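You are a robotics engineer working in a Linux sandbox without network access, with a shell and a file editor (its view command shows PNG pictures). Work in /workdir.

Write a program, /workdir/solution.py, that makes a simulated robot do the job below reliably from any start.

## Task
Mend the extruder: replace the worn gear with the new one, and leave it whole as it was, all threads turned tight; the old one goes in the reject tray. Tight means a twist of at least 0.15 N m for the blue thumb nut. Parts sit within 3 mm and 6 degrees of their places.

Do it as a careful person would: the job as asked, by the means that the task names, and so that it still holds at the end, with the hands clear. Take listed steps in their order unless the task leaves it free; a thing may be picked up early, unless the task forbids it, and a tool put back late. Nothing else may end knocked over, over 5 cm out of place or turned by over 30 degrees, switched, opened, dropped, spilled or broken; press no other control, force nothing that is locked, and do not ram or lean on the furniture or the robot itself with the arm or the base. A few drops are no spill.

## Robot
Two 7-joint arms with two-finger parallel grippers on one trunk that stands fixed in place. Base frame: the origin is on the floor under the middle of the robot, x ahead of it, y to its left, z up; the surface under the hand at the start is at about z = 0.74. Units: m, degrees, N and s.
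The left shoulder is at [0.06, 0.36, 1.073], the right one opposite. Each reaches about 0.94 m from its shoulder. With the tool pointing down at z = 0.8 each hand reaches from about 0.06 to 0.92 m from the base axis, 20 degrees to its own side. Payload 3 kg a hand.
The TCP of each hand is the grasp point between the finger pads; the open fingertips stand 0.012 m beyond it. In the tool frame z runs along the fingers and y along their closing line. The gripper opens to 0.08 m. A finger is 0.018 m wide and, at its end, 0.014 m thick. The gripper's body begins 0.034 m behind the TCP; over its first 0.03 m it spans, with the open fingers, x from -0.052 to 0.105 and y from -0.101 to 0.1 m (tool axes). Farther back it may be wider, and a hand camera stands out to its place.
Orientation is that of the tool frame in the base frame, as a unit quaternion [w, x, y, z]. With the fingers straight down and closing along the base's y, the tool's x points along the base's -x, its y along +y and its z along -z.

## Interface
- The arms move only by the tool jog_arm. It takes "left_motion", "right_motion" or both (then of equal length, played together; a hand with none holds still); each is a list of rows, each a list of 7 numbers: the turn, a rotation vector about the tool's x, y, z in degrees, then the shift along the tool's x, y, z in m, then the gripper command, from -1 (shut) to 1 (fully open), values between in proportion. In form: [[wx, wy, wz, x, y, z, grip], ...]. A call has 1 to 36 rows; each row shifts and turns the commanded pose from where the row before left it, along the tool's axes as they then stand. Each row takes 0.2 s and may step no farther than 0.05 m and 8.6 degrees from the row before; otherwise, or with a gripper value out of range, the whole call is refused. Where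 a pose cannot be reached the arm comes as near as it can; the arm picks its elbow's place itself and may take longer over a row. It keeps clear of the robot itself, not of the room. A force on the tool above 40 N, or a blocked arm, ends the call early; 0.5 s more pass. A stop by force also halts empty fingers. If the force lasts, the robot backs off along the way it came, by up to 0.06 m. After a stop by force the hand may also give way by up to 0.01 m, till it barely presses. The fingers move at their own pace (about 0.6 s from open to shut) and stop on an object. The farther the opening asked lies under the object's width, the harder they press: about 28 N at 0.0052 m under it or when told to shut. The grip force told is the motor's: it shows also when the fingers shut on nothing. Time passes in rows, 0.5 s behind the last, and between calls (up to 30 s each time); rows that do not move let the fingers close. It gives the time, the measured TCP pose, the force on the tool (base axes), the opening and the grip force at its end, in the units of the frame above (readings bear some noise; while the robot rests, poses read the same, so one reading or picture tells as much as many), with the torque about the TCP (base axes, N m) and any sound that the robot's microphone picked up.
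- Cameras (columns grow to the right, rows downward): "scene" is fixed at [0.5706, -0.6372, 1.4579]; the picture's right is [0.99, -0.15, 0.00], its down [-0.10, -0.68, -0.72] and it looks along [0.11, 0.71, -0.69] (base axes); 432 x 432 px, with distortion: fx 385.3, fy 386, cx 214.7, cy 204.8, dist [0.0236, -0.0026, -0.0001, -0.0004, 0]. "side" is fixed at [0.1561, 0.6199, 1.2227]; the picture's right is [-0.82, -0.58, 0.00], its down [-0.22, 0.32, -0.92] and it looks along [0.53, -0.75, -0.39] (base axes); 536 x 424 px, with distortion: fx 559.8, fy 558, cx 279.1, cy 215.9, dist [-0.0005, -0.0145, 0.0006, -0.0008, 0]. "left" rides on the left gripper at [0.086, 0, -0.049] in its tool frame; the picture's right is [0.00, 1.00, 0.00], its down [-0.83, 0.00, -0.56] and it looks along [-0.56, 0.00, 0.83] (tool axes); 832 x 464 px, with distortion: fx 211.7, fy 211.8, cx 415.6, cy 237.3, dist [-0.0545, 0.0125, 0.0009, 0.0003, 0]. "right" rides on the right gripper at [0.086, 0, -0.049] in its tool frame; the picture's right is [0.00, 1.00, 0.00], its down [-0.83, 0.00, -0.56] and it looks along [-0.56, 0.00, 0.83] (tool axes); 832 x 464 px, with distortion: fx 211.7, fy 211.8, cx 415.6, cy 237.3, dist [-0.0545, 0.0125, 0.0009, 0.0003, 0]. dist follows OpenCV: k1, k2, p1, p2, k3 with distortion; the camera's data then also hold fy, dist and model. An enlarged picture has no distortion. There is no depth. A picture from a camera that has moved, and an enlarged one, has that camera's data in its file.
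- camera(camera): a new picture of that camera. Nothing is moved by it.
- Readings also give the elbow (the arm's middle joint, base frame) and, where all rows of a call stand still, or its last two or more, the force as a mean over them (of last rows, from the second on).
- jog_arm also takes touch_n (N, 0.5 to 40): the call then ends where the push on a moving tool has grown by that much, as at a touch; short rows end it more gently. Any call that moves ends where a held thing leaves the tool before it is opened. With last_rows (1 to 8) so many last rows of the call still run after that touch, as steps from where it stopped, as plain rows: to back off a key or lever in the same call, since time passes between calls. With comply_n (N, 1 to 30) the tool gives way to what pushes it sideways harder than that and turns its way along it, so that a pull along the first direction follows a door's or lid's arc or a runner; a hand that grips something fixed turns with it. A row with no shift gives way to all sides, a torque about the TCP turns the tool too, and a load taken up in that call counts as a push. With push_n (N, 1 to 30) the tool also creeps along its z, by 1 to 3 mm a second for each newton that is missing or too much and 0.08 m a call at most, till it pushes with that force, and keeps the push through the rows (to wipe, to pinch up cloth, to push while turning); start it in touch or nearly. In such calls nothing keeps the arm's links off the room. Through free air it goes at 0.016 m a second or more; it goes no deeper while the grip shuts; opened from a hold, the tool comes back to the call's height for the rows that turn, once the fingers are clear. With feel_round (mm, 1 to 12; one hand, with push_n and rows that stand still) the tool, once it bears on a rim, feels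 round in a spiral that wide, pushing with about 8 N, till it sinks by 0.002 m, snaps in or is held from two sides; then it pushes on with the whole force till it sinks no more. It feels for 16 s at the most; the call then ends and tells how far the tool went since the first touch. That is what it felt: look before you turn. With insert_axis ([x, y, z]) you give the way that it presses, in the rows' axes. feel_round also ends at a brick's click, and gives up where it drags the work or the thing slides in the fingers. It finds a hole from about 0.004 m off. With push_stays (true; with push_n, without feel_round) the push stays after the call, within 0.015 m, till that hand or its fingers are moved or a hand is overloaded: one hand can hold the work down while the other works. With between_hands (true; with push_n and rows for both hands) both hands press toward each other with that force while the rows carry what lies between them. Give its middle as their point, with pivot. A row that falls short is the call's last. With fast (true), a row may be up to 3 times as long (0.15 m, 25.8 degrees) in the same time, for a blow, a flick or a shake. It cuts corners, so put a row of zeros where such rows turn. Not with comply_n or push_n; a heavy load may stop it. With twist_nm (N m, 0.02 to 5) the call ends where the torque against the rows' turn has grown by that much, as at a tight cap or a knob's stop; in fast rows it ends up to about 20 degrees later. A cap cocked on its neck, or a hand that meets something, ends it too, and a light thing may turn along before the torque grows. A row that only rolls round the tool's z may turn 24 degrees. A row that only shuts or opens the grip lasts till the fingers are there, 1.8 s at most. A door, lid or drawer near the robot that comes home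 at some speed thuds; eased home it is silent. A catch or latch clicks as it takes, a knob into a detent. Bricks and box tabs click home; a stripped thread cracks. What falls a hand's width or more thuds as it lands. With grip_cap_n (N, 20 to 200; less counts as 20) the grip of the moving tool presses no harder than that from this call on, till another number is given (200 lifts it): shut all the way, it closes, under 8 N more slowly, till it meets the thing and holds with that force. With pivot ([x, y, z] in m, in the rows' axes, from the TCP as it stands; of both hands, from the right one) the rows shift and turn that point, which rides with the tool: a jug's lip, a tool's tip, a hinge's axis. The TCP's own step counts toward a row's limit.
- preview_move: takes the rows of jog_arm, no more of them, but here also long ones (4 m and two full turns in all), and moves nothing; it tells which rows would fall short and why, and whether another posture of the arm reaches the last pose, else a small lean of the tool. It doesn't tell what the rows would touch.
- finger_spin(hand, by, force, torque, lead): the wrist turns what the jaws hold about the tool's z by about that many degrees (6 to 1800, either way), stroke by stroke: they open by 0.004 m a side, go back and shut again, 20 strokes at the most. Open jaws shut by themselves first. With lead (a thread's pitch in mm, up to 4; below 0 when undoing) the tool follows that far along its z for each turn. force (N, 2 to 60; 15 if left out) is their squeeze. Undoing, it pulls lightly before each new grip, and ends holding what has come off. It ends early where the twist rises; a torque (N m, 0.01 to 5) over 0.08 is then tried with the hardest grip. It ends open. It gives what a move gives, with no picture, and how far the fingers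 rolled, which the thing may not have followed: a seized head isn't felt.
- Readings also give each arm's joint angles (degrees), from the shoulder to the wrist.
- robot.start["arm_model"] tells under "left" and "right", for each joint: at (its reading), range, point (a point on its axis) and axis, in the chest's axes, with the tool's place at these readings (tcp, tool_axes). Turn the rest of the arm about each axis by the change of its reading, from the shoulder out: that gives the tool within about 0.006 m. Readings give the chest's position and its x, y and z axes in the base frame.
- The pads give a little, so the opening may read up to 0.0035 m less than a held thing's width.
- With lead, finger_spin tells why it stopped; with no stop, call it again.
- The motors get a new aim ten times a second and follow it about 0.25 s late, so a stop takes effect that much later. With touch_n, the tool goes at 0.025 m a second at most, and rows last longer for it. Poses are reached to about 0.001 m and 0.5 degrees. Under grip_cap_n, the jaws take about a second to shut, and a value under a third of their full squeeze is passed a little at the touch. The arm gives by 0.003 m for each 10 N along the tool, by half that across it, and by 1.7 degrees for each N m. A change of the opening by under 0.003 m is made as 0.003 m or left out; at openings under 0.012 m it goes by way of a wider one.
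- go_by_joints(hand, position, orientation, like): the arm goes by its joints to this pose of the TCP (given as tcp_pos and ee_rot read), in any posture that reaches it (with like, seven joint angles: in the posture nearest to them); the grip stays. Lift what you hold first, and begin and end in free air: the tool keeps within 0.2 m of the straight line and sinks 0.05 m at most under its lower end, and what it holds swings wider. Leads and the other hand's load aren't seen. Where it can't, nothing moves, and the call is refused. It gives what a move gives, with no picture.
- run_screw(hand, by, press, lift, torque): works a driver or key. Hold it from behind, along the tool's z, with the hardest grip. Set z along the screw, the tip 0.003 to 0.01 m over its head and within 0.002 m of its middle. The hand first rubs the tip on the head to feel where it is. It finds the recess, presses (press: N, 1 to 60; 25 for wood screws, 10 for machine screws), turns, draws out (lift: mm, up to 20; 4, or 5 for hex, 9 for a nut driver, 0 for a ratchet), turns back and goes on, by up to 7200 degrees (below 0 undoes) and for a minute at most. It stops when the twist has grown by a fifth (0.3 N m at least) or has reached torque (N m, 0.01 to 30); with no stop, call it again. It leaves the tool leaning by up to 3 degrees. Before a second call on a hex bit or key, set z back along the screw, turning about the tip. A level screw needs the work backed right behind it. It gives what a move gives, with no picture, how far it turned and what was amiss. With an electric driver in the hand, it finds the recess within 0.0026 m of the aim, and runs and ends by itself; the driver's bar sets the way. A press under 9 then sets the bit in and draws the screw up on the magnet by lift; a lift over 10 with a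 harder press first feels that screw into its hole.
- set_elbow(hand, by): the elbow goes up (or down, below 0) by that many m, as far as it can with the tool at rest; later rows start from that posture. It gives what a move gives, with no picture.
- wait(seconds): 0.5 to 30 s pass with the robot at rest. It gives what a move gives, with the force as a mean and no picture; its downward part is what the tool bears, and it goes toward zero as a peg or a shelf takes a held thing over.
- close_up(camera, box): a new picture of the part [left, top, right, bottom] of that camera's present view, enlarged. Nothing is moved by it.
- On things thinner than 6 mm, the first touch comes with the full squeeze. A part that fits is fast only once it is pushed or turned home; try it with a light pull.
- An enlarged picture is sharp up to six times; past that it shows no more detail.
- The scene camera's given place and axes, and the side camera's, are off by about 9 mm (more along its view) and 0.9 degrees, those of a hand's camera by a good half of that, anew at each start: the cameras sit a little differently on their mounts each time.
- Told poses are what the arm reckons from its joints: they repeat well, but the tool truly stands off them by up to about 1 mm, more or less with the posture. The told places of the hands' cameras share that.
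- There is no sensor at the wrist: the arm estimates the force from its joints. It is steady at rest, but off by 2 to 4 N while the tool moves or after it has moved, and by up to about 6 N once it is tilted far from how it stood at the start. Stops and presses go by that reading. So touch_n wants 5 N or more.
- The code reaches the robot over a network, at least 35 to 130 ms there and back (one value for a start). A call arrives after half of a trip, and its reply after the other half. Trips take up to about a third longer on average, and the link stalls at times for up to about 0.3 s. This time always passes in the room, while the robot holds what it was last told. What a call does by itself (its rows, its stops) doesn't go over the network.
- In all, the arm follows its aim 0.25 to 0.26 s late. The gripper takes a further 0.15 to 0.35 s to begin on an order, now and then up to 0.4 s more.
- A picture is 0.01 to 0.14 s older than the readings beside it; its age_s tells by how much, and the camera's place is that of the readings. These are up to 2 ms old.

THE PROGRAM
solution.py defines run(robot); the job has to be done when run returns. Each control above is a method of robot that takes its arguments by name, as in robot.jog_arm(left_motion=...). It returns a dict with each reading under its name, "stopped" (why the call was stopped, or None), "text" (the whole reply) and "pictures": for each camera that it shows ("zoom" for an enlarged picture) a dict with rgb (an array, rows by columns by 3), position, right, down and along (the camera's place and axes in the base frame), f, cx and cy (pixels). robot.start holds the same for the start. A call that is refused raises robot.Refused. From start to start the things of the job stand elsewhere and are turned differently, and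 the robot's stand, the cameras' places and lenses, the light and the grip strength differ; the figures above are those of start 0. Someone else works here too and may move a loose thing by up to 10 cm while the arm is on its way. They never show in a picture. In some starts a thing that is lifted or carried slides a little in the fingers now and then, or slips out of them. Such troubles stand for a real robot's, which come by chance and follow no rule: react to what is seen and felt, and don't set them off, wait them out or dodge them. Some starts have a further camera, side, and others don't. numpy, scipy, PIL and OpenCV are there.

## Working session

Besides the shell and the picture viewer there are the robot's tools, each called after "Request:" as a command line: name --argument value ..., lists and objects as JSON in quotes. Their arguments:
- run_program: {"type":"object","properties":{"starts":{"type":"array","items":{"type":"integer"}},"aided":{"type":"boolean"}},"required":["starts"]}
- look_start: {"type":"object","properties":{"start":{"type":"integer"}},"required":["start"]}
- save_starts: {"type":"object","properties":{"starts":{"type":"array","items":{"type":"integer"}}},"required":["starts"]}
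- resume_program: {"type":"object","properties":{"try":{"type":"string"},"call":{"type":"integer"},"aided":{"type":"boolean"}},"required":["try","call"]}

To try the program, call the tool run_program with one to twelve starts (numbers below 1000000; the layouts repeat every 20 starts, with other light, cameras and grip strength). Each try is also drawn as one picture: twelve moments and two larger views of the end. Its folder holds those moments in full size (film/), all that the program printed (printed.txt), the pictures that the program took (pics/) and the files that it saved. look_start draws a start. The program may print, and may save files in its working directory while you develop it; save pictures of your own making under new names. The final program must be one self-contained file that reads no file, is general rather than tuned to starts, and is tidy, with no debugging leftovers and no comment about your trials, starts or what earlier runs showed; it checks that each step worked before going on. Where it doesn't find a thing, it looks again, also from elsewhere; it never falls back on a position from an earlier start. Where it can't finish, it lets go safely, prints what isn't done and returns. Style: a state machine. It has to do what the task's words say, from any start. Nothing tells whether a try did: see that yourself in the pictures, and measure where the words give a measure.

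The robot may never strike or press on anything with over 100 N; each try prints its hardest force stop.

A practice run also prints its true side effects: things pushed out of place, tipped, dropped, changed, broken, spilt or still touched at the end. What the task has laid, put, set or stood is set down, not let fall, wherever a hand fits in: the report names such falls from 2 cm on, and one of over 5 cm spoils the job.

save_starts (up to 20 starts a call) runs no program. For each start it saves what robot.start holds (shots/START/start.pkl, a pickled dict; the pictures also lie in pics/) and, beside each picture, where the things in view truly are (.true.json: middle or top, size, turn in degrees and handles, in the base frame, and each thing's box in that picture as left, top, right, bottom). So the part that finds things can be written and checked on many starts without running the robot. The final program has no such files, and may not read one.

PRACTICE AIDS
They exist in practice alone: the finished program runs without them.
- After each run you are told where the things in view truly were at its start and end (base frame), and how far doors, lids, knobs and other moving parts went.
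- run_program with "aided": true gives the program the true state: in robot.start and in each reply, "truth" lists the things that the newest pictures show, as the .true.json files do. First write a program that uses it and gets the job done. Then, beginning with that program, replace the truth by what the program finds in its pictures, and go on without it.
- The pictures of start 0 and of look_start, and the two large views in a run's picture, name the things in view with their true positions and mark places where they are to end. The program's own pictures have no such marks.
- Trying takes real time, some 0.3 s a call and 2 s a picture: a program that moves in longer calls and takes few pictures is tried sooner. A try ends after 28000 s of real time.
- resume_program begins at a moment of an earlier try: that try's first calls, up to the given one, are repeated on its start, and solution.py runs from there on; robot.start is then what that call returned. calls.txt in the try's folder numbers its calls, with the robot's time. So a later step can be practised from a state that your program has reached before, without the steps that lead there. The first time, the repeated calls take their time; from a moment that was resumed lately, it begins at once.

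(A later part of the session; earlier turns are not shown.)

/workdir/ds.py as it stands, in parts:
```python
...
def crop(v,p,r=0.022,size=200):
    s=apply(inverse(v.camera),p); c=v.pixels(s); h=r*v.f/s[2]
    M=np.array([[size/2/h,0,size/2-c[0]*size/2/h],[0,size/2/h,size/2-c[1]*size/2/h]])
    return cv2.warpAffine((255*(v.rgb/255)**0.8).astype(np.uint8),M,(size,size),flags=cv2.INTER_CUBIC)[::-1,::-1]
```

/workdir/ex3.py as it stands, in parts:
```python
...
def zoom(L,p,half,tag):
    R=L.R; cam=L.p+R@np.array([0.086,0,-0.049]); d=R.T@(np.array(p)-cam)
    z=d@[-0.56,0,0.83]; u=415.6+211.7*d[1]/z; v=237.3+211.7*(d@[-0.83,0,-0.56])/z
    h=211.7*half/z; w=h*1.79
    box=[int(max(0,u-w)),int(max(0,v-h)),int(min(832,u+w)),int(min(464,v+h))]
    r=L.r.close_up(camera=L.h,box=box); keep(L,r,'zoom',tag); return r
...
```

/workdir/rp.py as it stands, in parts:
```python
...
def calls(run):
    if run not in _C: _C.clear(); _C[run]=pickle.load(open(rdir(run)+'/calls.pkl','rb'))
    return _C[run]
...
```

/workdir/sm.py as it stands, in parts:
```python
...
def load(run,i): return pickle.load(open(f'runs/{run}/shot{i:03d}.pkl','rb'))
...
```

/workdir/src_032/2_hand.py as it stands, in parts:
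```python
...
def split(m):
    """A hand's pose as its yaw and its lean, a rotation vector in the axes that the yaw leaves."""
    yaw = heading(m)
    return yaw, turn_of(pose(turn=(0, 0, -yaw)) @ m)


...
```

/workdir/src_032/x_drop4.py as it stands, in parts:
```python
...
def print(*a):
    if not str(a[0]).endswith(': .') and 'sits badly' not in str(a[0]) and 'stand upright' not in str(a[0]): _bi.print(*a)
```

View /workdir/runs/032_start85/film.png

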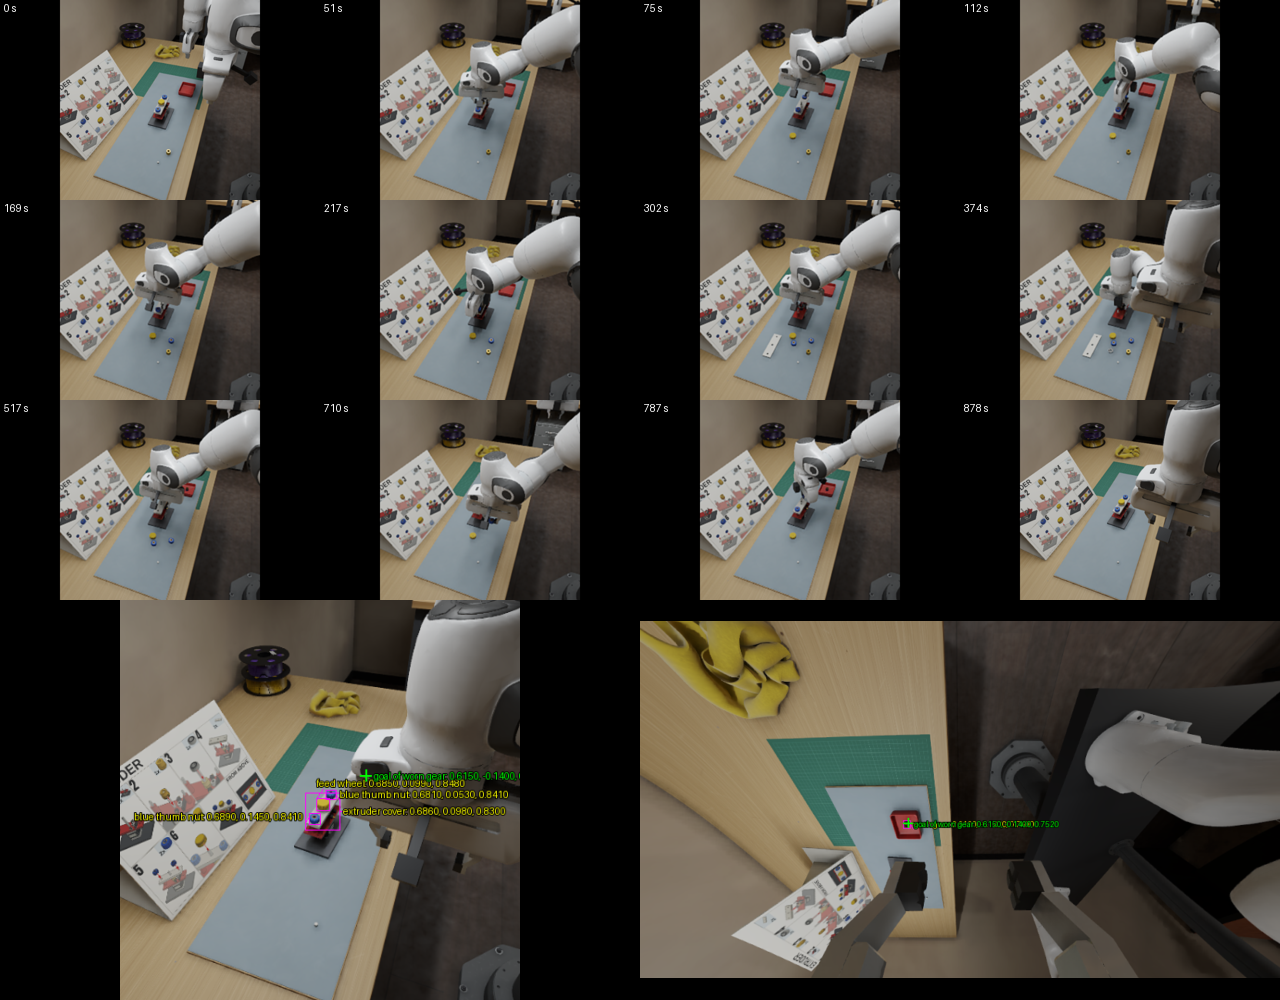

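```bash
cd /workdir && cat > u10.py <<'EOF'
import pickle,glob,sys,numpy as np
rows=[]
for d in sorted(glob.glob('runs/029_*'))+sorted(glob.glob('runs/023_*'))[:6]:
    if d.endswith(('029_start6','029_start3','029_start9','029_start11')): continue
    L=pickle.load(open(d+'/calls.pkl','rb'))
    T={int(l.split()[0][1:]):l.split() for l in open(d+'/log.txt') if l[0]=='#'}
    out=[];cur=None
    for n in range(1,len(L)):
        w=T[n][2] if len(T[n])>2 else ''; r=L[n][2]
        if 'left_moment' not in r or not ('start_thread' in w or 'tighten' in w) or 'unscrew' in w: continue
        c=[t for t in r.get('truth',[]) if 'nut' in t['name']]; p=np.array(r['left_tcp_pos'])
        b=[t for t in r.get('truth',[]) if 'body' in t['name'] ] or [t for t in r.get('truth',[]) if 'cover' in t['name'] ]
        if not c or not b: continue
        t=min(c,key=lambda t:np.linalg.norm(np.array(t['centre'])-p)); y=t['yaw']-b[0]['yaw']
        if w.endswith('start_thread/feel'): cur=dict(run=d[5:],y0=y,pts=[]); out.append(cur)
        if cur is not None and w.endswith('tighten/turn_nut'): cur['pts'].append(((cur['y0']-y+120)%360-120,r['left_moment'][2],b[0]['yaw'],t['centre'][2],abs(sum(x[2] for x in L[n][1]['left_motion']))))
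    rows+=[o for o in out if o['pts']]
pickle.dump(rows,open('/tmp/u10.pkl','wb'))
bins=np.arange(-20,160,10)
allp=[]
for o in rows:
    P=np.array([p for p in o['pts'] if p[4]<6]); free=P[P[:,0]<35,1].mean()
    allp+= [(a,m-free) for a,m in P[:,:2]]
    print(o['run'],'end',round(P[-1,0]),'free %.3f'%free,'last5 %.3f'%(P[-5:,1].mean()-free),'body yaw',P[0,2],P[-8,2],P[-1,2])
A=np.array(allp)
print([(int(b+5),round(A[(A[:,0]>=b)&(A[:,0]<b+10),1].mean(),3),round(A[(A[:,0]>=b)&(A[:,0]<b+10),1].std(),3)) for b in bins if ((A[:,0]>=b)&(A[:,0]<b+10)).any()])
EOF
timeout 500 python3 u10.py | sed 's/np.float64//g'
```

```text
029_start0 end 137 free 0.040 last5 0.232 body yaw -83.0 -83.0 -84.0
029_start0 end 139 free 0.033 last5 0.250 body yaw -85.0 -85.0 -85.0
029_start1 end 140 free 0.220 last5 0.242 body yaw -90.0 -91.0 -91.0
029_start1 end 142 free 0.161 last5 0.303 body yaw -91.0 -91.0 -91.0
029_start14 end 143 free -0.069 last5 0.273 body yaw -91.0 -92.0 -92.0
029_start14 end 150 free -0.043 last5 0.377 body yaw -93.0 -93.0 -93.0
029_start2 end 146 free 0.085 last5 0.321 body yaw -90.0 -91.0 -91.0
029_start2 end 146 free 0.069 last5 0.345 body yaw -91.0 -91.0 -91.0
029_start4 end 146 free -0.022 last5 0.270 body yaw -88.0 -89.0 -90.0
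029_start4 end 144 free -0.058 last5 0.368 body yaw -90.0 -90.0 -91.0
029_start5 end 137 free 0.132 last5 0.226 body yaw -90.0 -91.0 -91.0
029_start5 end 141 free 0.148 last5 0.236 body yaw -91.0 -92.0 -92.0
029_start7 end 139 free 0.075 last5 0.279 body yaw -90.0 -91.0 -91.0
029_start7 end 143 free 0.085 last5 0.259 body yaw -91.0 -91.0 -91.0
029_start8 end 127 free -0.237 last5 0.229 body yaw -90.0 -90.0 -90.0
029_start8 end 127 free -0.165 last5 0.341 body yaw -90.0 -90.0 -91.0
023_start64 end 129 free 0.030 last5 0.196 body yaw -90.0 -90.0 -90.0
023_start64 end 142 free 0.029 last5 0.331 body yaw -90.0 -90.0 -91.0
023_start65 end 138 free 0.101 last5 0.237 body yaw -90.0 -90.0 -90.0
023_start65 end 145 free 0.091 last5 0.311 body yaw -90.0 -90.0 -90.0
023_start66 end 141 free -0.004 last5 0.280 body yaw -90.0 -90.0 -91.0
023_start66 end 136 free -0.020 last5 0.246 body yaw -91.0 -91.0 -91.0
023_start67 end 139 free -0.021 last5 0.213 body yaw -90.0 -90.0 -91.0
023_start67 end 138 free -0.029 last5 0.271 body yaw -91.0 -92.0 -92.0
023_start68 end 143 free -0.069 last5 0.129 body yaw -90.0 -91.0 -91.0
023_start68 end 141 free -0.065 last5 0.147 body yaw -92.0 -93.0 -93.0
023_start69 end 139 free -0.031 last5 0.307 body yaw -90.0 -90.0 -90.0
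023_start69 end 141 free -0.027 last5 0.257 body yaw -91.0 -92.0 -92.0
[(-15, (0.048), (0.0)), (-5, (0.012), (0.075)), (5, (-0.009), (0.077)), (15, (-0.015), (0.069)), (25, (0.012), (0.073)), (35, (0.016), (0.087)), (45, (0.017), (0.086)), (55, (0.012), (0.076)), (65, (0.02), (0.092)), (75, (-0.007), (0.078)), (85, (0.006), (0.077)), (95, (0.017), (0.092)), (105, (0.049), (0.089)), (115, (0.047), (0.099)), (125, (0.141), (0.106)), (135, (0.254), (0.096)), (145, (0.228), (0.148)), (155, (0.623), (0.0))]
```

```bash
cd /workdir && ls runs/032_start76/pics | tail -12 | tr '\n' ' '; python3 - <<'EOF'
import glob,numpy as np
from PIL import Image, ImageDraw
runs=sorted(glob.glob('/workdir/runs/032_*'))
W=Image.new('RGB',(6*300,2*(300+230)))
for k,r in enumerate(runs):
    a=Image.open(sorted(glob.glob(r+'/film/*.png'))[-1]).convert('RGB'); a.thumbnail((300,300))
    p=sorted(glob.glob(r+'/pics/*.png'))[-5]
    b=Image.open(p).convert('RGB').rotate(180); b.thumbnail((300,230))
    x,y=k%6*300,k//6*530
    W.paste(a,(x,y)); W.paste(b,(x,y+300)); ImageDraw.Draw(W).text((x+3,y+3),r[-7:],fill=(255,255,0))
W.save('/workdir/my/a.png')
EOF
```

```text
592_zoom.json 592_zoom.png 594_zoom.json 594_zoom.png 595_zoom.json 595_zoom.png 596_zoom.json 596_zoom.png 597_zoom.json 597_zoom.png 598_zoom.json 598_zoom.png 
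```

View /workdir/my/a.png

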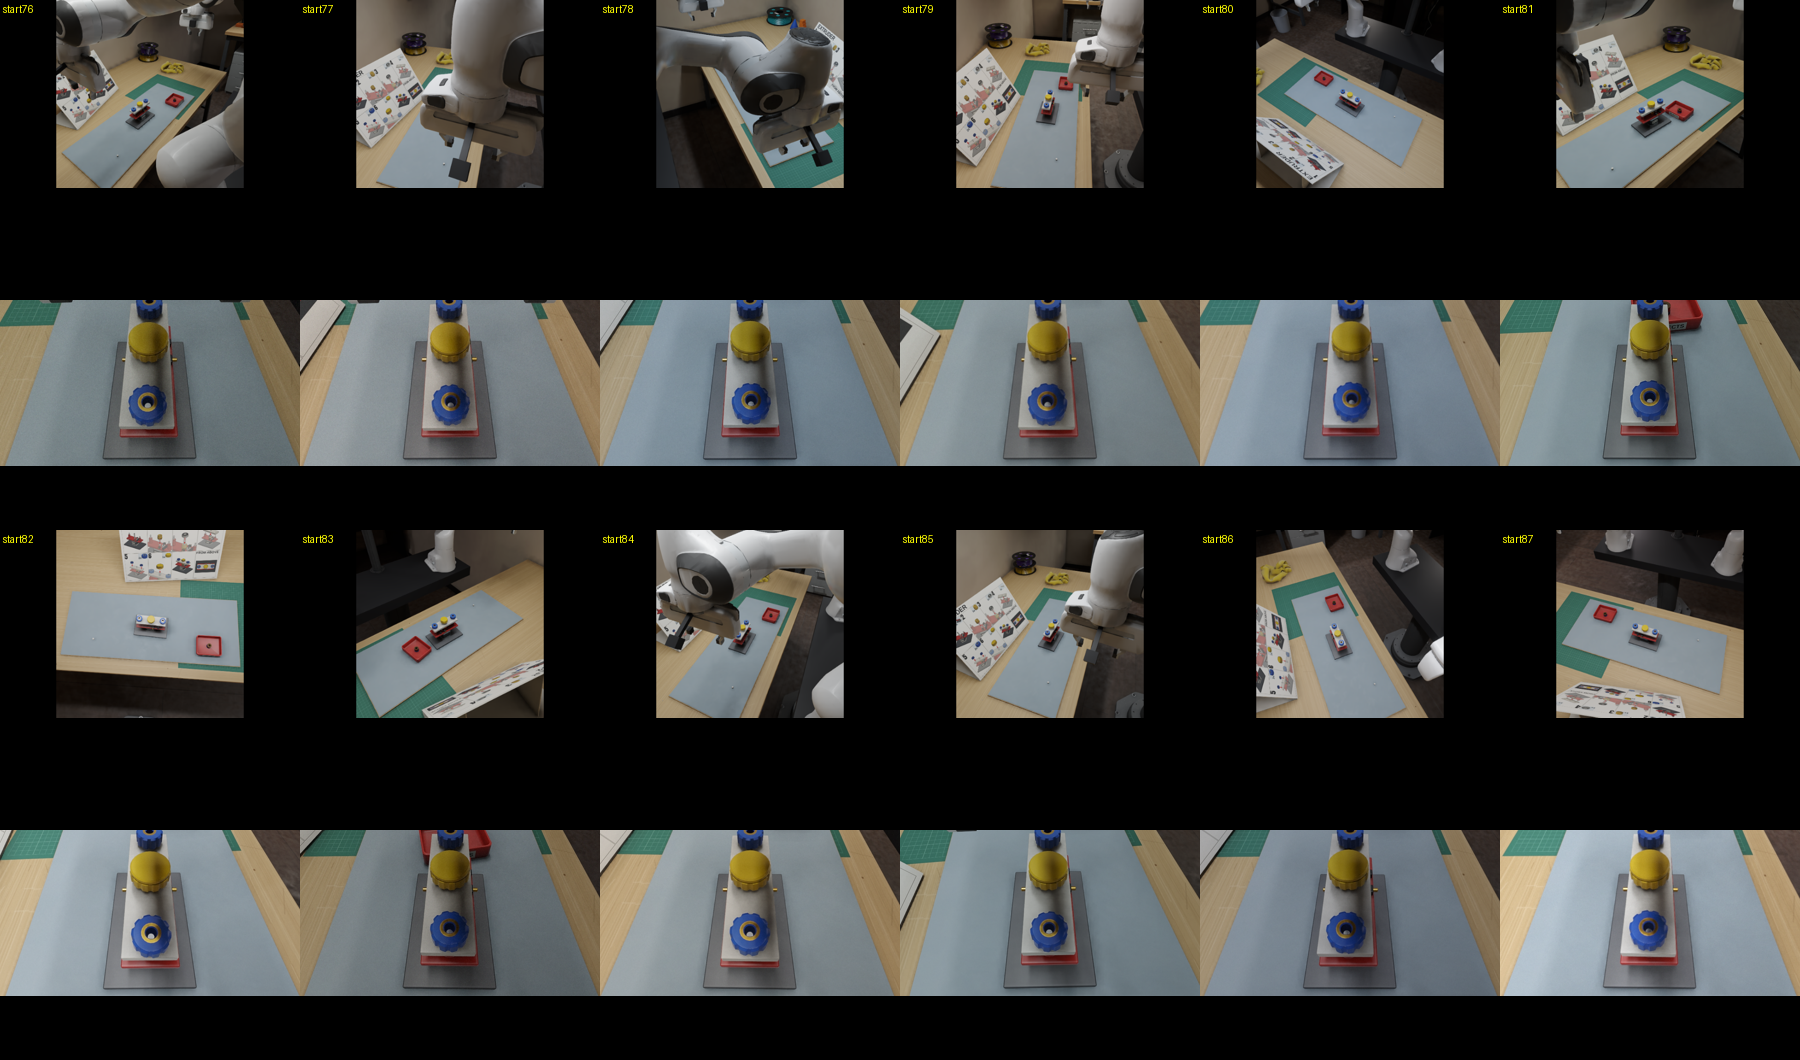

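```bash
cd /workdir && cat > w9.py <<'EOF'
import glob,sys,json,numpy as np
from PIL import Image, ImageDraw
runs=sorted(glob.glob(f'/workdir/runs/{sys.argv[1]}_*'))
W=Image.new('RGB',(6*280,2*200))
for k,r in enumerate(runs):
    for p in sorted(glob.glob(r+'/pics/*zoom.png'))[::-1]:
        im=Image.open(p).convert('RGB').rotate(180); a=np.asarray(im,float); h,w=a.shape[:2]
        c=a[h//4:3*h//4,int(w*.44):int(w*.56)]
        if ((c[...,0]>1.7*c[...,1])&(c[...,0]>60)).mean()>0.3: break
    im=im.crop((w//4,0,3*w//4,int(h*.7))); im.thumbnail((280,200))
    x,y=k%6*280,k//6*200
    W.paste(im,(x,y)); ImageDraw.Draw(W).text((x+3,y+3),r[-7:]+' '+p[-12:-9],fill=(255,255,0))
W.save('/workdir/my/a.png')
EOF
python3 w9.py 032; cmp solution.py solution_032.py && echo same
```

```text
same
```

View /workdir/my/a.png

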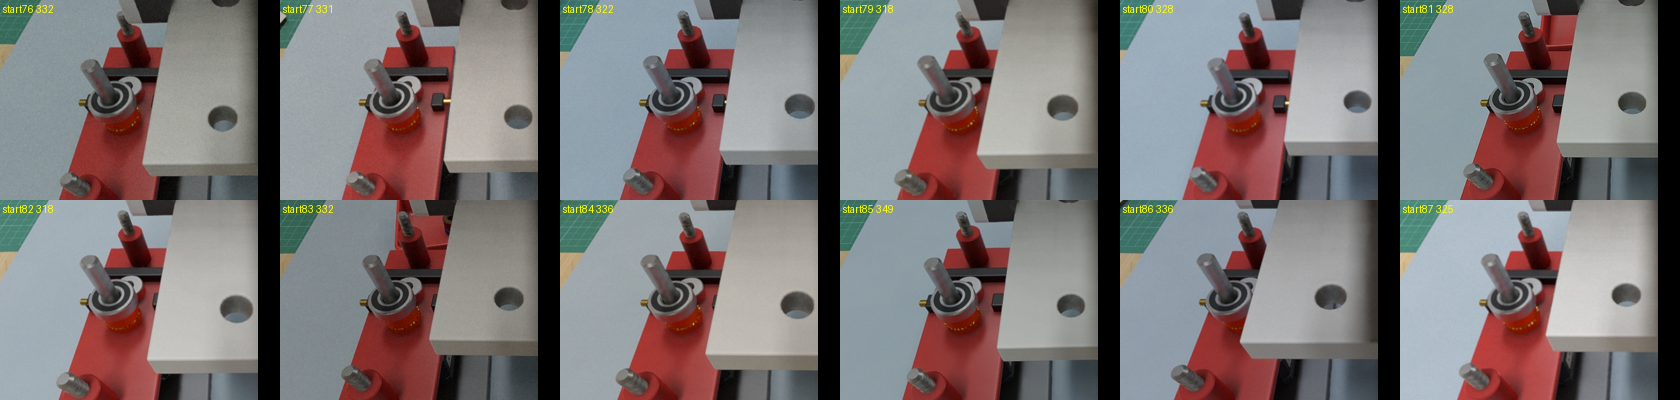

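Request:
run_program --starts '[88,89,90,91,92,93,94,95,96,97,98,99]' --aided false

```text
start 88: the program ran to its end; ended at 836 s after 533 calls; force stops 0; side effects: none; picture: runs/033_start88/film.png
truly, at the start (base frame, m): new gear middle [0.47, 0.343, 0.756], turned 92.0 degrees; extruder cover middle [0.485, 0.1, 0.83], turned -90.0 degrees; blue thumb nut middle [0.485, 0.146, 0.841], turned -90.0 degrees; blue thumb nut middle [0.485, 0.054, 0.841], turned -90.0 degrees; feed wheel middle [0.485, 0.1, 0.848], turned -90.0 degrees; worn gear middle [0.485, 0.1, 0.81], turned -90.0 degrees; scrap top [0.468, -0.035, 0.752], turned -164.0 degrees; reject tray middle [0.468, -0.035, 0.76], turned -164.0 degrees; extruder body middle [0.485, 0.1, 0.799], turned -90.0 degrees; extruder parts board middle [0.485, 0.1, 0.748], turned -90.0 degrees; extruder leaflet middle [0.804, 0.042, 0.873], turned -81.0 degrees
truly, at the end (base frame, m): new gear middle [0.484, 0.101, 0.81], turned 90.0 degrees; extruder cover middle [0.485, 0.102, 0.83], turned -92.0 degrees; blue thumb nut middle [0.486, 0.147, 0.841], turned 94.0 degrees; blue thumb nut middle [0.483, 0.055, 0.841], turned 96.0 degrees; feed wheel middle [0.485, 0.101, 0.848], turned -92.0 degrees; worn gear middle [0.468, -0.035, 0.76], turned -107.0 degrees; scrap top [0.468, -0.034, 0.752], turned -164.0 degrees; yellow cloth middle [0.659, -0.531, 0.761], its own corners [[0.602, -0.595, 0.741], [0.577, -0.528, 0.741], [0.732, -0.54, 0.741], [0.708, -0.645, 0.742]], 24% lying open; extruder body middle [0.485, 0.101, 0.799], turned -92.0 degrees
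Done: the new gear is in, the extruder is whole and the worn gear is in the reject tray.

start 89: the program ran to its end; ended at 956 s after 590 calls; force stops 0; side effects: none; picture: runs/033_start89/film.png
truly, at the start (base frame, m): new gear middle [0.546, 0.339, 0.756], turned -22.0 degrees; extruder cover middle [0.535, 0.15, 0.83], turned -90.0 degrees; blue thumb nut middle [0.535, 0.196, 0.841], turned -90.0 degrees; blue thumb nut middle [0.535, 0.104, 0.841], turned -90.0 degrees; feed wheel middle [0.535, 0.15, 0.848], turned -90.0 degrees; worn gear middle [0.535, 0.15, 0.81], turned -90.0 degrees; scrap top [0.465, -0.09, 0.752], turned -90.0 degrees; reject tray middle [0.465, -0.09, 0.76], turned -90.0 degrees; extruder leaflet middle [0.862, 0.082, 0.873], turned -91.0 degrees; extruder body middle [0.535, 0.15, 0.799], turned -90.0 degrees; extruder parts board middle [0.535, 0.15, 0.748], turned -90.0 degrees; yellow cloth middle [0.709, -0.481, 0.761], its own corners [[0.652, -0.545, 0.741], [0.627, -0.478, 0.741], [0.782, -0.49, 0.741], [0.758, -0.595, 0.742]], 24% lying open
truly, at the end (base frame, m): new gear middle [0.537, 0.152, 0.81], turned 38.0 degrees; extruder cover middle [0.537, 0.152, 0.83], turned -93.0 degrees; blue thumb nut middle [0.539, 0.198, 0.841], turned 98.0 degrees; blue thumb nut middle [0.534, 0.106, 0.841], turned 98.0 degrees; feed wheel middle [0.536, 0.152, 0.848], turned -93.0 degrees; worn gear middle [0.466, -0.094, 0.76], turned -89.0 degrees; scrap top [0.465, -0.091, 0.752], turned -90.0 degrees; extruder body middle [0.536, 0.152, 0.799], turned -93.0 degrees; yellow cloth middle [0.709, -0.481, 0.761], its own corners [[0.652, -0.545, 0.741], [0.627, -0.478, 0.741], [0.782,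 -0.49, 0.741], [0.758, -0.595, 0.742]], 24% lying open; extruder parts board middle [0.535, 0.149, 0.748], turned -90.0 degrees
FIT: the new gear sits badly in the fingers and is taken up anew
FIT: the bearing sits badly in the fingers and is taken up anew
FIT: the thumb nut sits badly in the fingers and is taken up anew
Done: the new gear is in, the extruder is whole and the worn gear is in the reject tray.

start 90: the program ran to its end; ended at 796 s after 538 calls; force stops 0; side effects: none; picture: runs/033_start90/film.png
truly, at the start (base frame, m): new gear middle [0.621, 0.334, 0.756], turned -155.0 degrees; extruder cover middle [0.585, 0.15, 0.83], turned -90.0 degrees; blue thumb nut middle [0.585, 0.196, 0.841], turned -90.0 degrees; blue thumb nut middle [0.585, 0.104, 0.841], turned -90.0 degrees; feed wheel middle [0.585, 0.15, 0.848], turned -90.0 degrees; worn gear middle [0.585, 0.15, 0.81], turned -90.0 degrees; scrap top [0.515, -0.09, 0.752], turned -90.0 degrees; extruder body middle [0.585, 0.15, 0.799], turned -90.0 degrees; reject tray middle [0.515, -0.09, 0.76], turned -90.0 degrees; extruder parts board middle [0.585, 0.15, 0.748], turned -90.0 degrees
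truly, at the end (base frame, m): new gear middle [0.583, 0.151, 0.81], turned 173.0 degrees; extruder cover middle [0.584, 0.152, 0.83], turned -91.0 degrees; blue thumb nut middle [0.584, 0.197, 0.841], turned 100.0 degrees; blue thumb nut middle [0.582, 0.105, 0.841], turned 99.0 degrees; feed wheel middle [0.583, 0.151, 0.848], turned -90.0 degrees; worn gear middle [0.516, -0.091, 0.76], turned -90.0 degrees; scrap top [0.515, -0.09, 0.752], turned -90.0 degrees; extruder body middle [0.583, 0.151, 0.799], turned -91.0 degrees
Done: the new gear is in, the extruder is whole and the worn gear is in the reject tray.

start 91: the program ran to its end; ended at 917 s after 590 calls; force stops 0; side effects: none; picture: runs/033_start91/film.png
truly, at the start (base frame, m): new gear middle [0.539, 0.295, 0.756], turned -132.0 degrees; extruder cover middle [0.585, 0.1, 0.83], turned -90.0 degrees; blue thumb nut middle [0.585, 0.146, 0.841], turned -90.0 degrees; blue thumb nut middle [0.585, 0.054, 0.841], turned -90.0 degrees; feed wheel middle [0.585, 0.1, 0.848], turned -90.0 degrees; worn gear middle [0.585, 0.1, 0.81], turned -90.0 degrees; scrap top [0.515, -0.14, 0.752], turned -90.0 degrees; reject tray middle [0.515, -0.14, 0.76], turned -90.0 degrees; extruder body middle [0.585, 0.1, 0.799], turned -90.0 degrees; extruder parts board middle [0.585, 0.1, 0.748], turned -90.0 degrees
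truly, at the end (base frame, m): new gear middle [0.584, 0.1, 0.81], turned -106.0 degrees; extruder cover middle [0.585, 0.1, 0.83], turned -91.0 degrees; blue thumb nut middle [0.585, 0.146, 0.841], turned 99.0 degrees; blue thumb nut middle [0.583, 0.054, 0.841], turned 104.0 degrees; feed wheel middle [0.584, 0.1, 0.848], turned -91.0 degrees; worn gear middle [0.516, -0.142, 0.76], turned -102.0 degrees; scrap top [0.515, -0.14, 0.752], turned -90.0 degrees; reject tray middle [0.515, -0.14, 0.76], turned -90.0 degrees
TAKE_OFF: the worn gear is stuck
Done: the new gear is in, the extruder is whole and the worn gear is in the reject tray.

start 92: the program ran to its end; ended at 827 s after 538 calls; force stops 0; side effects: none; picture: runs/033_start92/film.png
truly, at the start (base frame, m): new gear middle [0.672, 0.179, 0.756], turned 93.0 degrees; extruder cover middle [0.635, 0.0, 0.83], turned -90.0 degrees; blue thumb nut middle [0.635, 0.046, 0.841], turned -90.0 degrees; blue thumb nut middle [0.635, -0.046, 0.841], turned -90.0 degrees; feed wheel middle [0.635, 0.0, 0.848], turned -90.0 degrees; worn gear middle [0.635, 0.0, 0.81], turned -90.0 degrees; scrap top [0.565, -0.24, 0.752], turned -90.0 degrees; reject tray middle [0.565, -0.24, 0.76], turned -90.0 degrees; extruder body middle [0.635, 0.0, 0.799], turned -90.0 degrees; extruder parts board middle [0.635, 0.0, 0.748], turned -90.0 degrees
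truly, at the end (base frame, m): new gear middle [0.633, 0.0, 0.81], turned 59.0 degrees; extruder cover middle [0.634, -0.001, 0.83], turned -93.0 degrees; blue thumb nut middle [0.635, 0.046, 0.841], turned 102.0 degrees; blue thumb nut middle [0.632, -0.046, 0.841], turned 100.0 degrees; feed wheel middle [0.633, 0.0, 0.848], turned -93.0 degrees; worn gear middle [0.566, -0.242, 0.76], turned -90.0 degrees; scrap top [0.566, -0.24, 0.752], turned -90.0 degrees; reject tray middle [0.566, -0.24, 0.76], turned -90.0 degrees
Done: the new gear is in, the extruder is whole and the worn gear is in the reject tray.

start 93: the program ran to its end; ended at 850 s after 536 calls; force stops 0; side effects: none; picture: runs/033_start93/film.png
truly, at the start (base frame, m): new gear middle [0.664, 0.392, 0.756], turned 124.0 degrees; extruder cover middle [0.635, 0.15, 0.83], turned -90.0 degrees; blue thumb nut middle [0.635, 0.196, 0.841], turned -90.0 degrees; blue thumb nut middle [0.635, 0.104, 0.841], turned -90.0 degrees; feed wheel middle [0.635, 0.15, 0.848], turned -90.0 degrees; worn gear middle [0.635, 0.15, 0.81], turned -90.0 degrees; scrap top [0.565, -0.09, 0.752], turned -90.0 degrees; reject tray middle [0.565, -0.09, 0.76], turned -90.0 degrees; extruder body middle [0.635, 0.15, 0.799], turned -90.0 degrees; extruder parts board middle [0.635, 0.15, 0.748], turned -90.0 degrees
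truly, at the end (base frame, m): new gear middle [0.636, 0.152, 0.81], turned 125.0 degrees; extruder cover middle [0.636, 0.152, 0.83], turned -91.0 degrees; blue thumb nut middle [0.636, 0.198, 0.841], turned 95.0 degrees; blue thumb nut middle [0.635, 0.106, 0.841], turned 97.0 degrees; feed wheel middle [0.635, 0.152, 0.848], turned -72.0 degrees; worn gear middle [0.565, -0.092, 0.76], turned -92.0 degrees; scrap top [0.565, -0.091, 0.752], turned -90.0 degrees
PICK_UP: the feed wheel is not where it was
Done: the new gear is in, the extruder is whole and the worn gear is in the reject tray.

start 94: the program ran to its end; ended at 844 s after 553 calls; force stops 0; side effects: none; picture: runs/033_start94/film.png
truly, at the start (base frame, m): new gear middle [0.661, 0.264, 0.756], turned -45.0 degrees; extruder cover middle [0.685, 0.0, 0.83], turned -90.0 degrees; blue thumb nut middle [0.685, 0.046, 0.841], turned -90.0 degrees; blue thumb nut middle [0.685, -0.046, 0.841], turned -90.0 degrees; feed wheel middle [0.685, 0.0, 0.848], turned -90.0 degrees; worn gear middle [0.685, 0.0, 0.81], turned -90.0 degrees; scrap top [0.615, -0.24, 0.752], turned -90.0 degrees; reject tray middle [0.615, -0.24, 0.76], turned -90.0 degrees; extruder body middle [0.685, 0.0, 0.799], turned -90.0 degrees; extruder parts board middle [0.685, 0.0, 0.748], turned -90.0 degrees
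truly, at the end (base frame, m): new gear middle [0.682, -0.002, 0.81], turned -47.0 degrees; extruder cover middle [0.683, -0.002, 0.83], turned -92.0 degrees; blue thumb nut middle [0.685, 0.044, 0.841], turned 98.0 degrees; blue thumb nut middle [0.681, -0.048, 0.841], turned 103.0 degrees; feed wheel middle [0.683, -0.002, 0.848], turned -93.0 degrees; worn gear middle [0.615, -0.241, 0.76], turned -88.0 degrees; scrap top [0.615, -0.24, 0.752], turned -90.0 degrees; reject tray middle [0.615, -0.24, 0.76], turned -90.0 degrees
FIT: the thumb nut sits badly in the fingers and is taken up anew
Done: the new gear is in, the extruder is whole and the worn gear is in the reject tray.

start 95: the program ran to its end; ended at 787 s after 523 calls; force stops 0; side effects: none; picture: runs/033_start95/film.png
truly, at the start (base frame, m): new gear middle [0.641, 0.171, 0.756], turned -130.0 degrees; extruder cover middle [0.585, 0.0, 0.83], turned -90.0 degrees; blue thumb nut middle [0.585, 0.046, 0.841], turned -90.0 degrees; blue thumb nut middle [0.585, -0.046, 0.841], turned -90.0 degrees; feed wheel middle [0.585, 0.0, 0.848], turned -90.0 degrees; worn gear middle [0.585, 0.0, 0.81], turned -90.0 degrees; scrap top [0.515, -0.24, 0.752], turned -90.0 degrees; reject tray middle [0.515, -0.24, 0.76], turned -90.0 degrees; extruder body middle [0.585, 0.0, 0.799], turned -90.0 degrees; extruder parts board middle [0.585, 0.0, 0.748], turned -90.0 degrees; extruder leaflet middle [0.878, 0.089, 0.873], turned -86.0 degrees
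truly, at the end (base frame, m): new gear middle [0.586, 0.0, 0.81], turned -161.0 degrees; extruder cover middle [0.586, 0.0, 0.83], turned -92.0 degrees; blue thumb nut middle [0.587, 0.046, 0.841], turned 100.0 degrees; blue thumb nut middle [0.583, -0.046, 0.841], turned 104.0 degrees; feed wheel middle [0.585, 0.0, 0.848], turned -92.0 degrees; worn gear middle [0.515, -0.241, 0.76], turned -89.0 degrees; scrap top [0.515, -0.241, 0.752], turned -90.0 degrees; reject tray middle [0.515, -0.241, 0.76], turned -90.0 degrees
Done: the new gear is in, the extruder is whole and the worn gear is in the reject tray.

start 96: the program ran to its end; ended at 833 s after 545 calls; force stops 0; side effects: none; picture: runs/033_start96/film.png
truly, at the start (base frame, m): new gear middle [0.462, 0.307, 0.756], turned -108.0 degrees; extruder cover middle [0.485, 0.1, 0.83], turned -90.0 degrees; blue thumb nut middle [0.485, 0.146, 0.841], turned -90.0 degrees; blue thumb nut middle [0.485, 0.054, 0.841], turned -90.0 degrees; feed wheel middle [0.485, 0.1, 0.848], turned -90.0 degrees; worn gear middle [0.485, 0.1, 0.81], turned -90.0 degrees; scrap top [0.415, -0.14, 0.752], turned -90.0 degrees; reject tray middle [0.415, -0.14, 0.76], turned -90.0 degrees; extruder body middle [0.485, 0.1, 0.799], turned -90.0 degrees; extruder parts board middle [0.485, 0.1, 0.748], turned -90.0 degrees
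truly, at the end (base frame, m): new gear middle [0.485, 0.101, 0.81], turned -110.0 degrees; extruder cover middle [0.485, 0.101, 0.83], turned -91.0 degrees; blue thumb nut middle [0.485, 0.148, 0.841], turned 79.0 degrees; blue thumb nut middle [0.483, 0.056, 0.841], turned 100.0 degrees; feed wheel middle [0.484, 0.102, 0.848], turned -91.0 degrees; worn gear middle [0.415, -0.141, 0.76], turned -87.0 degrees; scrap top [0.415, -0.14, 0.752], turned -90.0 degrees; yellow cloth middle [0.659, -0.531, 0.761], its own corners [[0.602, -0.595, 0.741], [0.577, -0.528, 0.741], [0.732, -0.54, 0.741], [0.708, -0.645, 0.742]], 24% lying open; reject tray middle [0.415, -0.14, 0.76], turned -90.0 degrees; extruder body middle [0.484, 0.102, 0.799], turned -91.0 degrees
FIT: the thumb nut sits badly in the fingers and is taken up anew
Done: the new gear is in, the extruder is whole and the worn gear is in the reject tray.

start 97: the program ran to its end; ended at 794 s after 528 calls; force stops 0; side effects: none; picture: runs/033_start97/film.png
truly, at the start (base frame, m): new gear middle [0.697, 0.157, 0.756], turned 5.0 degrees; extruder cover middle [0.635, 0.0, 0.83], turned -90.0 degrees; blue thumb nut middle [0.635, 0.046, 0.841], turned -90.0 degrees; blue thumb nut middle [0.635, -0.046, 0.841], turned -90.0 degrees; feed wheel middle [0.635, 0.0, 0.848], turned -90.0 degrees; worn gear middle [0.635, 0.0, 0.81], turned -90.0 degrees; scrap top [0.565, -0.24, 0.752], turned -90.0 degrees; reject tray middle [0.565, -0.24, 0.76], turned -90.0 degrees; extruder body middle [0.635, 0.0, 0.799], turned -90.0 degrees; extruder parts board middle [0.635, 0.0, 0.748], turned -90.0 degrees
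truly, at the end (base frame, m): new gear middle [0.634, 0.001, 0.81], turned 5.0 degrees; extruder cover middle [0.634, 0.0, 0.83], turned -92.0 degrees; blue thumb nut middle [0.635, 0.047, 0.841], turned 102.0 degrees; blue thumb nut middle [0.632, -0.045, 0.841], turned 109.0 degrees; feed wheel middle [0.633, 0.001, 0.848], turned -92.0 degrees; worn gear middle [0.567, -0.242, 0.76], turned -90.0 degrees; scrap top [0.566, -0.24, 0.752], turned -90.0 degrees; reject tray middle [0.566, -0.24, 0.76], turned -90.0 degrees
Done: the new gear is in, the extruder is whole and the worn gear is in the reject tray.

start 98: the program ran to its end; ended at 847 s after 560 calls; force stops 0; side effects: none; picture: runs/033_start98/film.png
truly, at the start (base frame, m): new gear middle [0.596, 0.37, 0.756], turned -152.0 degrees; ball bearing middle [0.635, 0.15, 0.821], turned -90.0 degrees; extruder cover middle [0.635, 0.15, 0.83], turned -90.0 degrees; blue thumb nut middle [0.635, 0.196, 0.841], turned -90.0 degrees; blue thumb nut middle [0.635, 0.104, 0.841], turned -90.0 degrees; feed wheel middle [0.635, 0.15, 0.848], turned -90.0 degrees; worn gear middle [0.635, 0.15, 0.81], turned -90.0 degrees; scrap top [0.565, -0.09, 0.752], turned -90.0 degrees; extruder body middle [0.635, 0.15, 0.799], turned -90.0 degrees; extruder parts board middle [0.635, 0.15, 0.748], turned -90.0 degrees; reject tray middle [0.565, -0.09, 0.76], turned -90.0 degrees
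truly, at the end (base frame, m): new gear middle [0.636, 0.151, 0.81], turned -153.0 degrees; ball bearing middle [0.636, 0.151, 0.821], turned -108.0 degrees; extruder cover middle [0.636, 0.151, 0.83], turned -91.0 degrees; blue thumb nut middle [0.636, 0.197, 0.841], turned 67.0 degrees; blue thumb nut middle [0.635, 0.105, 0.841], turned 114.0 degrees; feed wheel middle [0.635, 0.151, 0.848], turned -90.0 degrees; worn gear middle [0.566, -0.09, 0.76], turned -90.0 degrees; scrap top [0.565, -0.09, 0.752], turned -90.0 degrees
PARK: the bearing slipped from the fingers
Done: the new gear is in, the extruder is whole and the worn gear is in the reject tray.

start 99: the program ran to its end; ended at 796 s after 515 calls; force stops 0; side effects: none; picture: runs/033_start99/film.png
truly, at the start (base frame, m): new gear middle [0.594, 0.34, 0.756], turned -94.0 degrees; extruder cover middle [0.635, 0.15, 0.83], turned -90.0 degrees; blue thumb nut middle [0.635, 0.196, 0.841], turned -90.0 degrees; blue thumb nut middle [0.635, 0.104, 0.841], turned -90.0 degrees; feed wheel middle [0.635, 0.15, 0.848], turned -90.0 degrees; worn gear middle [0.635, 0.15, 0.81], turned -90.0 degrees; scrap top [0.565, -0.09, 0.752], turned -90.0 degrees; extruder body middle [0.635, 0.15, 0.799], turned -90.0 degrees; reject tray middle [0.565, -0.09, 0.76], turned -90.0 degrees; extruder parts board middle [0.635, 0.15, 0.748], turned -90.0 degrees; extruder leaflet middle [0.924, 0.237, 0.873], turned -98.0 degrees
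truly, at the end (base frame, m): new gear middle [0.636, 0.154, 0.81], turned -74.0 degrees; extruder cover middle [0.636, 0.154, 0.83], turned -91.0 degrees; blue thumb nut middle [0.636, 0.2, 0.841], turned 75.0 degrees; blue thumb nut middle [0.634, 0.108, 0.841], turned 99.0 degrees; feed wheel middle [0.635, 0.154, 0.848], turned -91.0 degrees; worn gear middle [0.565, -0.093, 0.76], turned -89.0 degrees; scrap top [0.565, -0.091, 0.752], turned -90.0 degrees; extruder body middle [0.635, 0.154, 0.799], turned -91.0 degrees
Done: the new gear is in, the extruder is whole and the worn gear is in the reject tray.
```

```bash
cd /workdir; python3 w9.py 033; cp my/a.png my/b.png; python3 - <<'EOF'
import glob,json,numpy as np
from PIL import Image, ImageDraw
W=Image.new('RGB',(8*230,4*135))
for row,r in enumerate(['032_start85','033_start91']):
    ps=[]
    for p in sorted(glob.glob(f'/workdir/runs/{r}/pics/*zoom.json')):
        d=json.load(open(p)); ps.append((p,d))
    # the right hand's pictures have the camera on the -y side of the extruder
    idx=[k for k,(p,d) in enumerate(ps) if d['along'][1]>0.2 and k>20]
    first=idx[0]; print(r,[ps[k][0][-13:-10] for k in idx])
    for k,(p,d) in enumerate(ps[first+3:first+19]):
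        im=Image.open(p[:-4]+'png').convert('RGB').rotate(180); im.thumbnail((230,135))
        x,y=k%8*230,(2*row+k//8)*135
        W.paste(im,(x,y)); ImageDraw.Draw(W).text((x+3,y+3),r[-2:]+' '+p[-13:-10],fill=(255,255,0))
W.save('/workdir/my/a.png')
EOF
```

```text
032_start85 ['170', '226', '227', '229', '234', '235', '251', '252', '254', '255', '268', '270', '273', '275', '277', '281', '286']
033_start91 ['165', '231', '232', '234', '238', '239', '254', '255', '257', '258', '271', '273', '277', '282']
```

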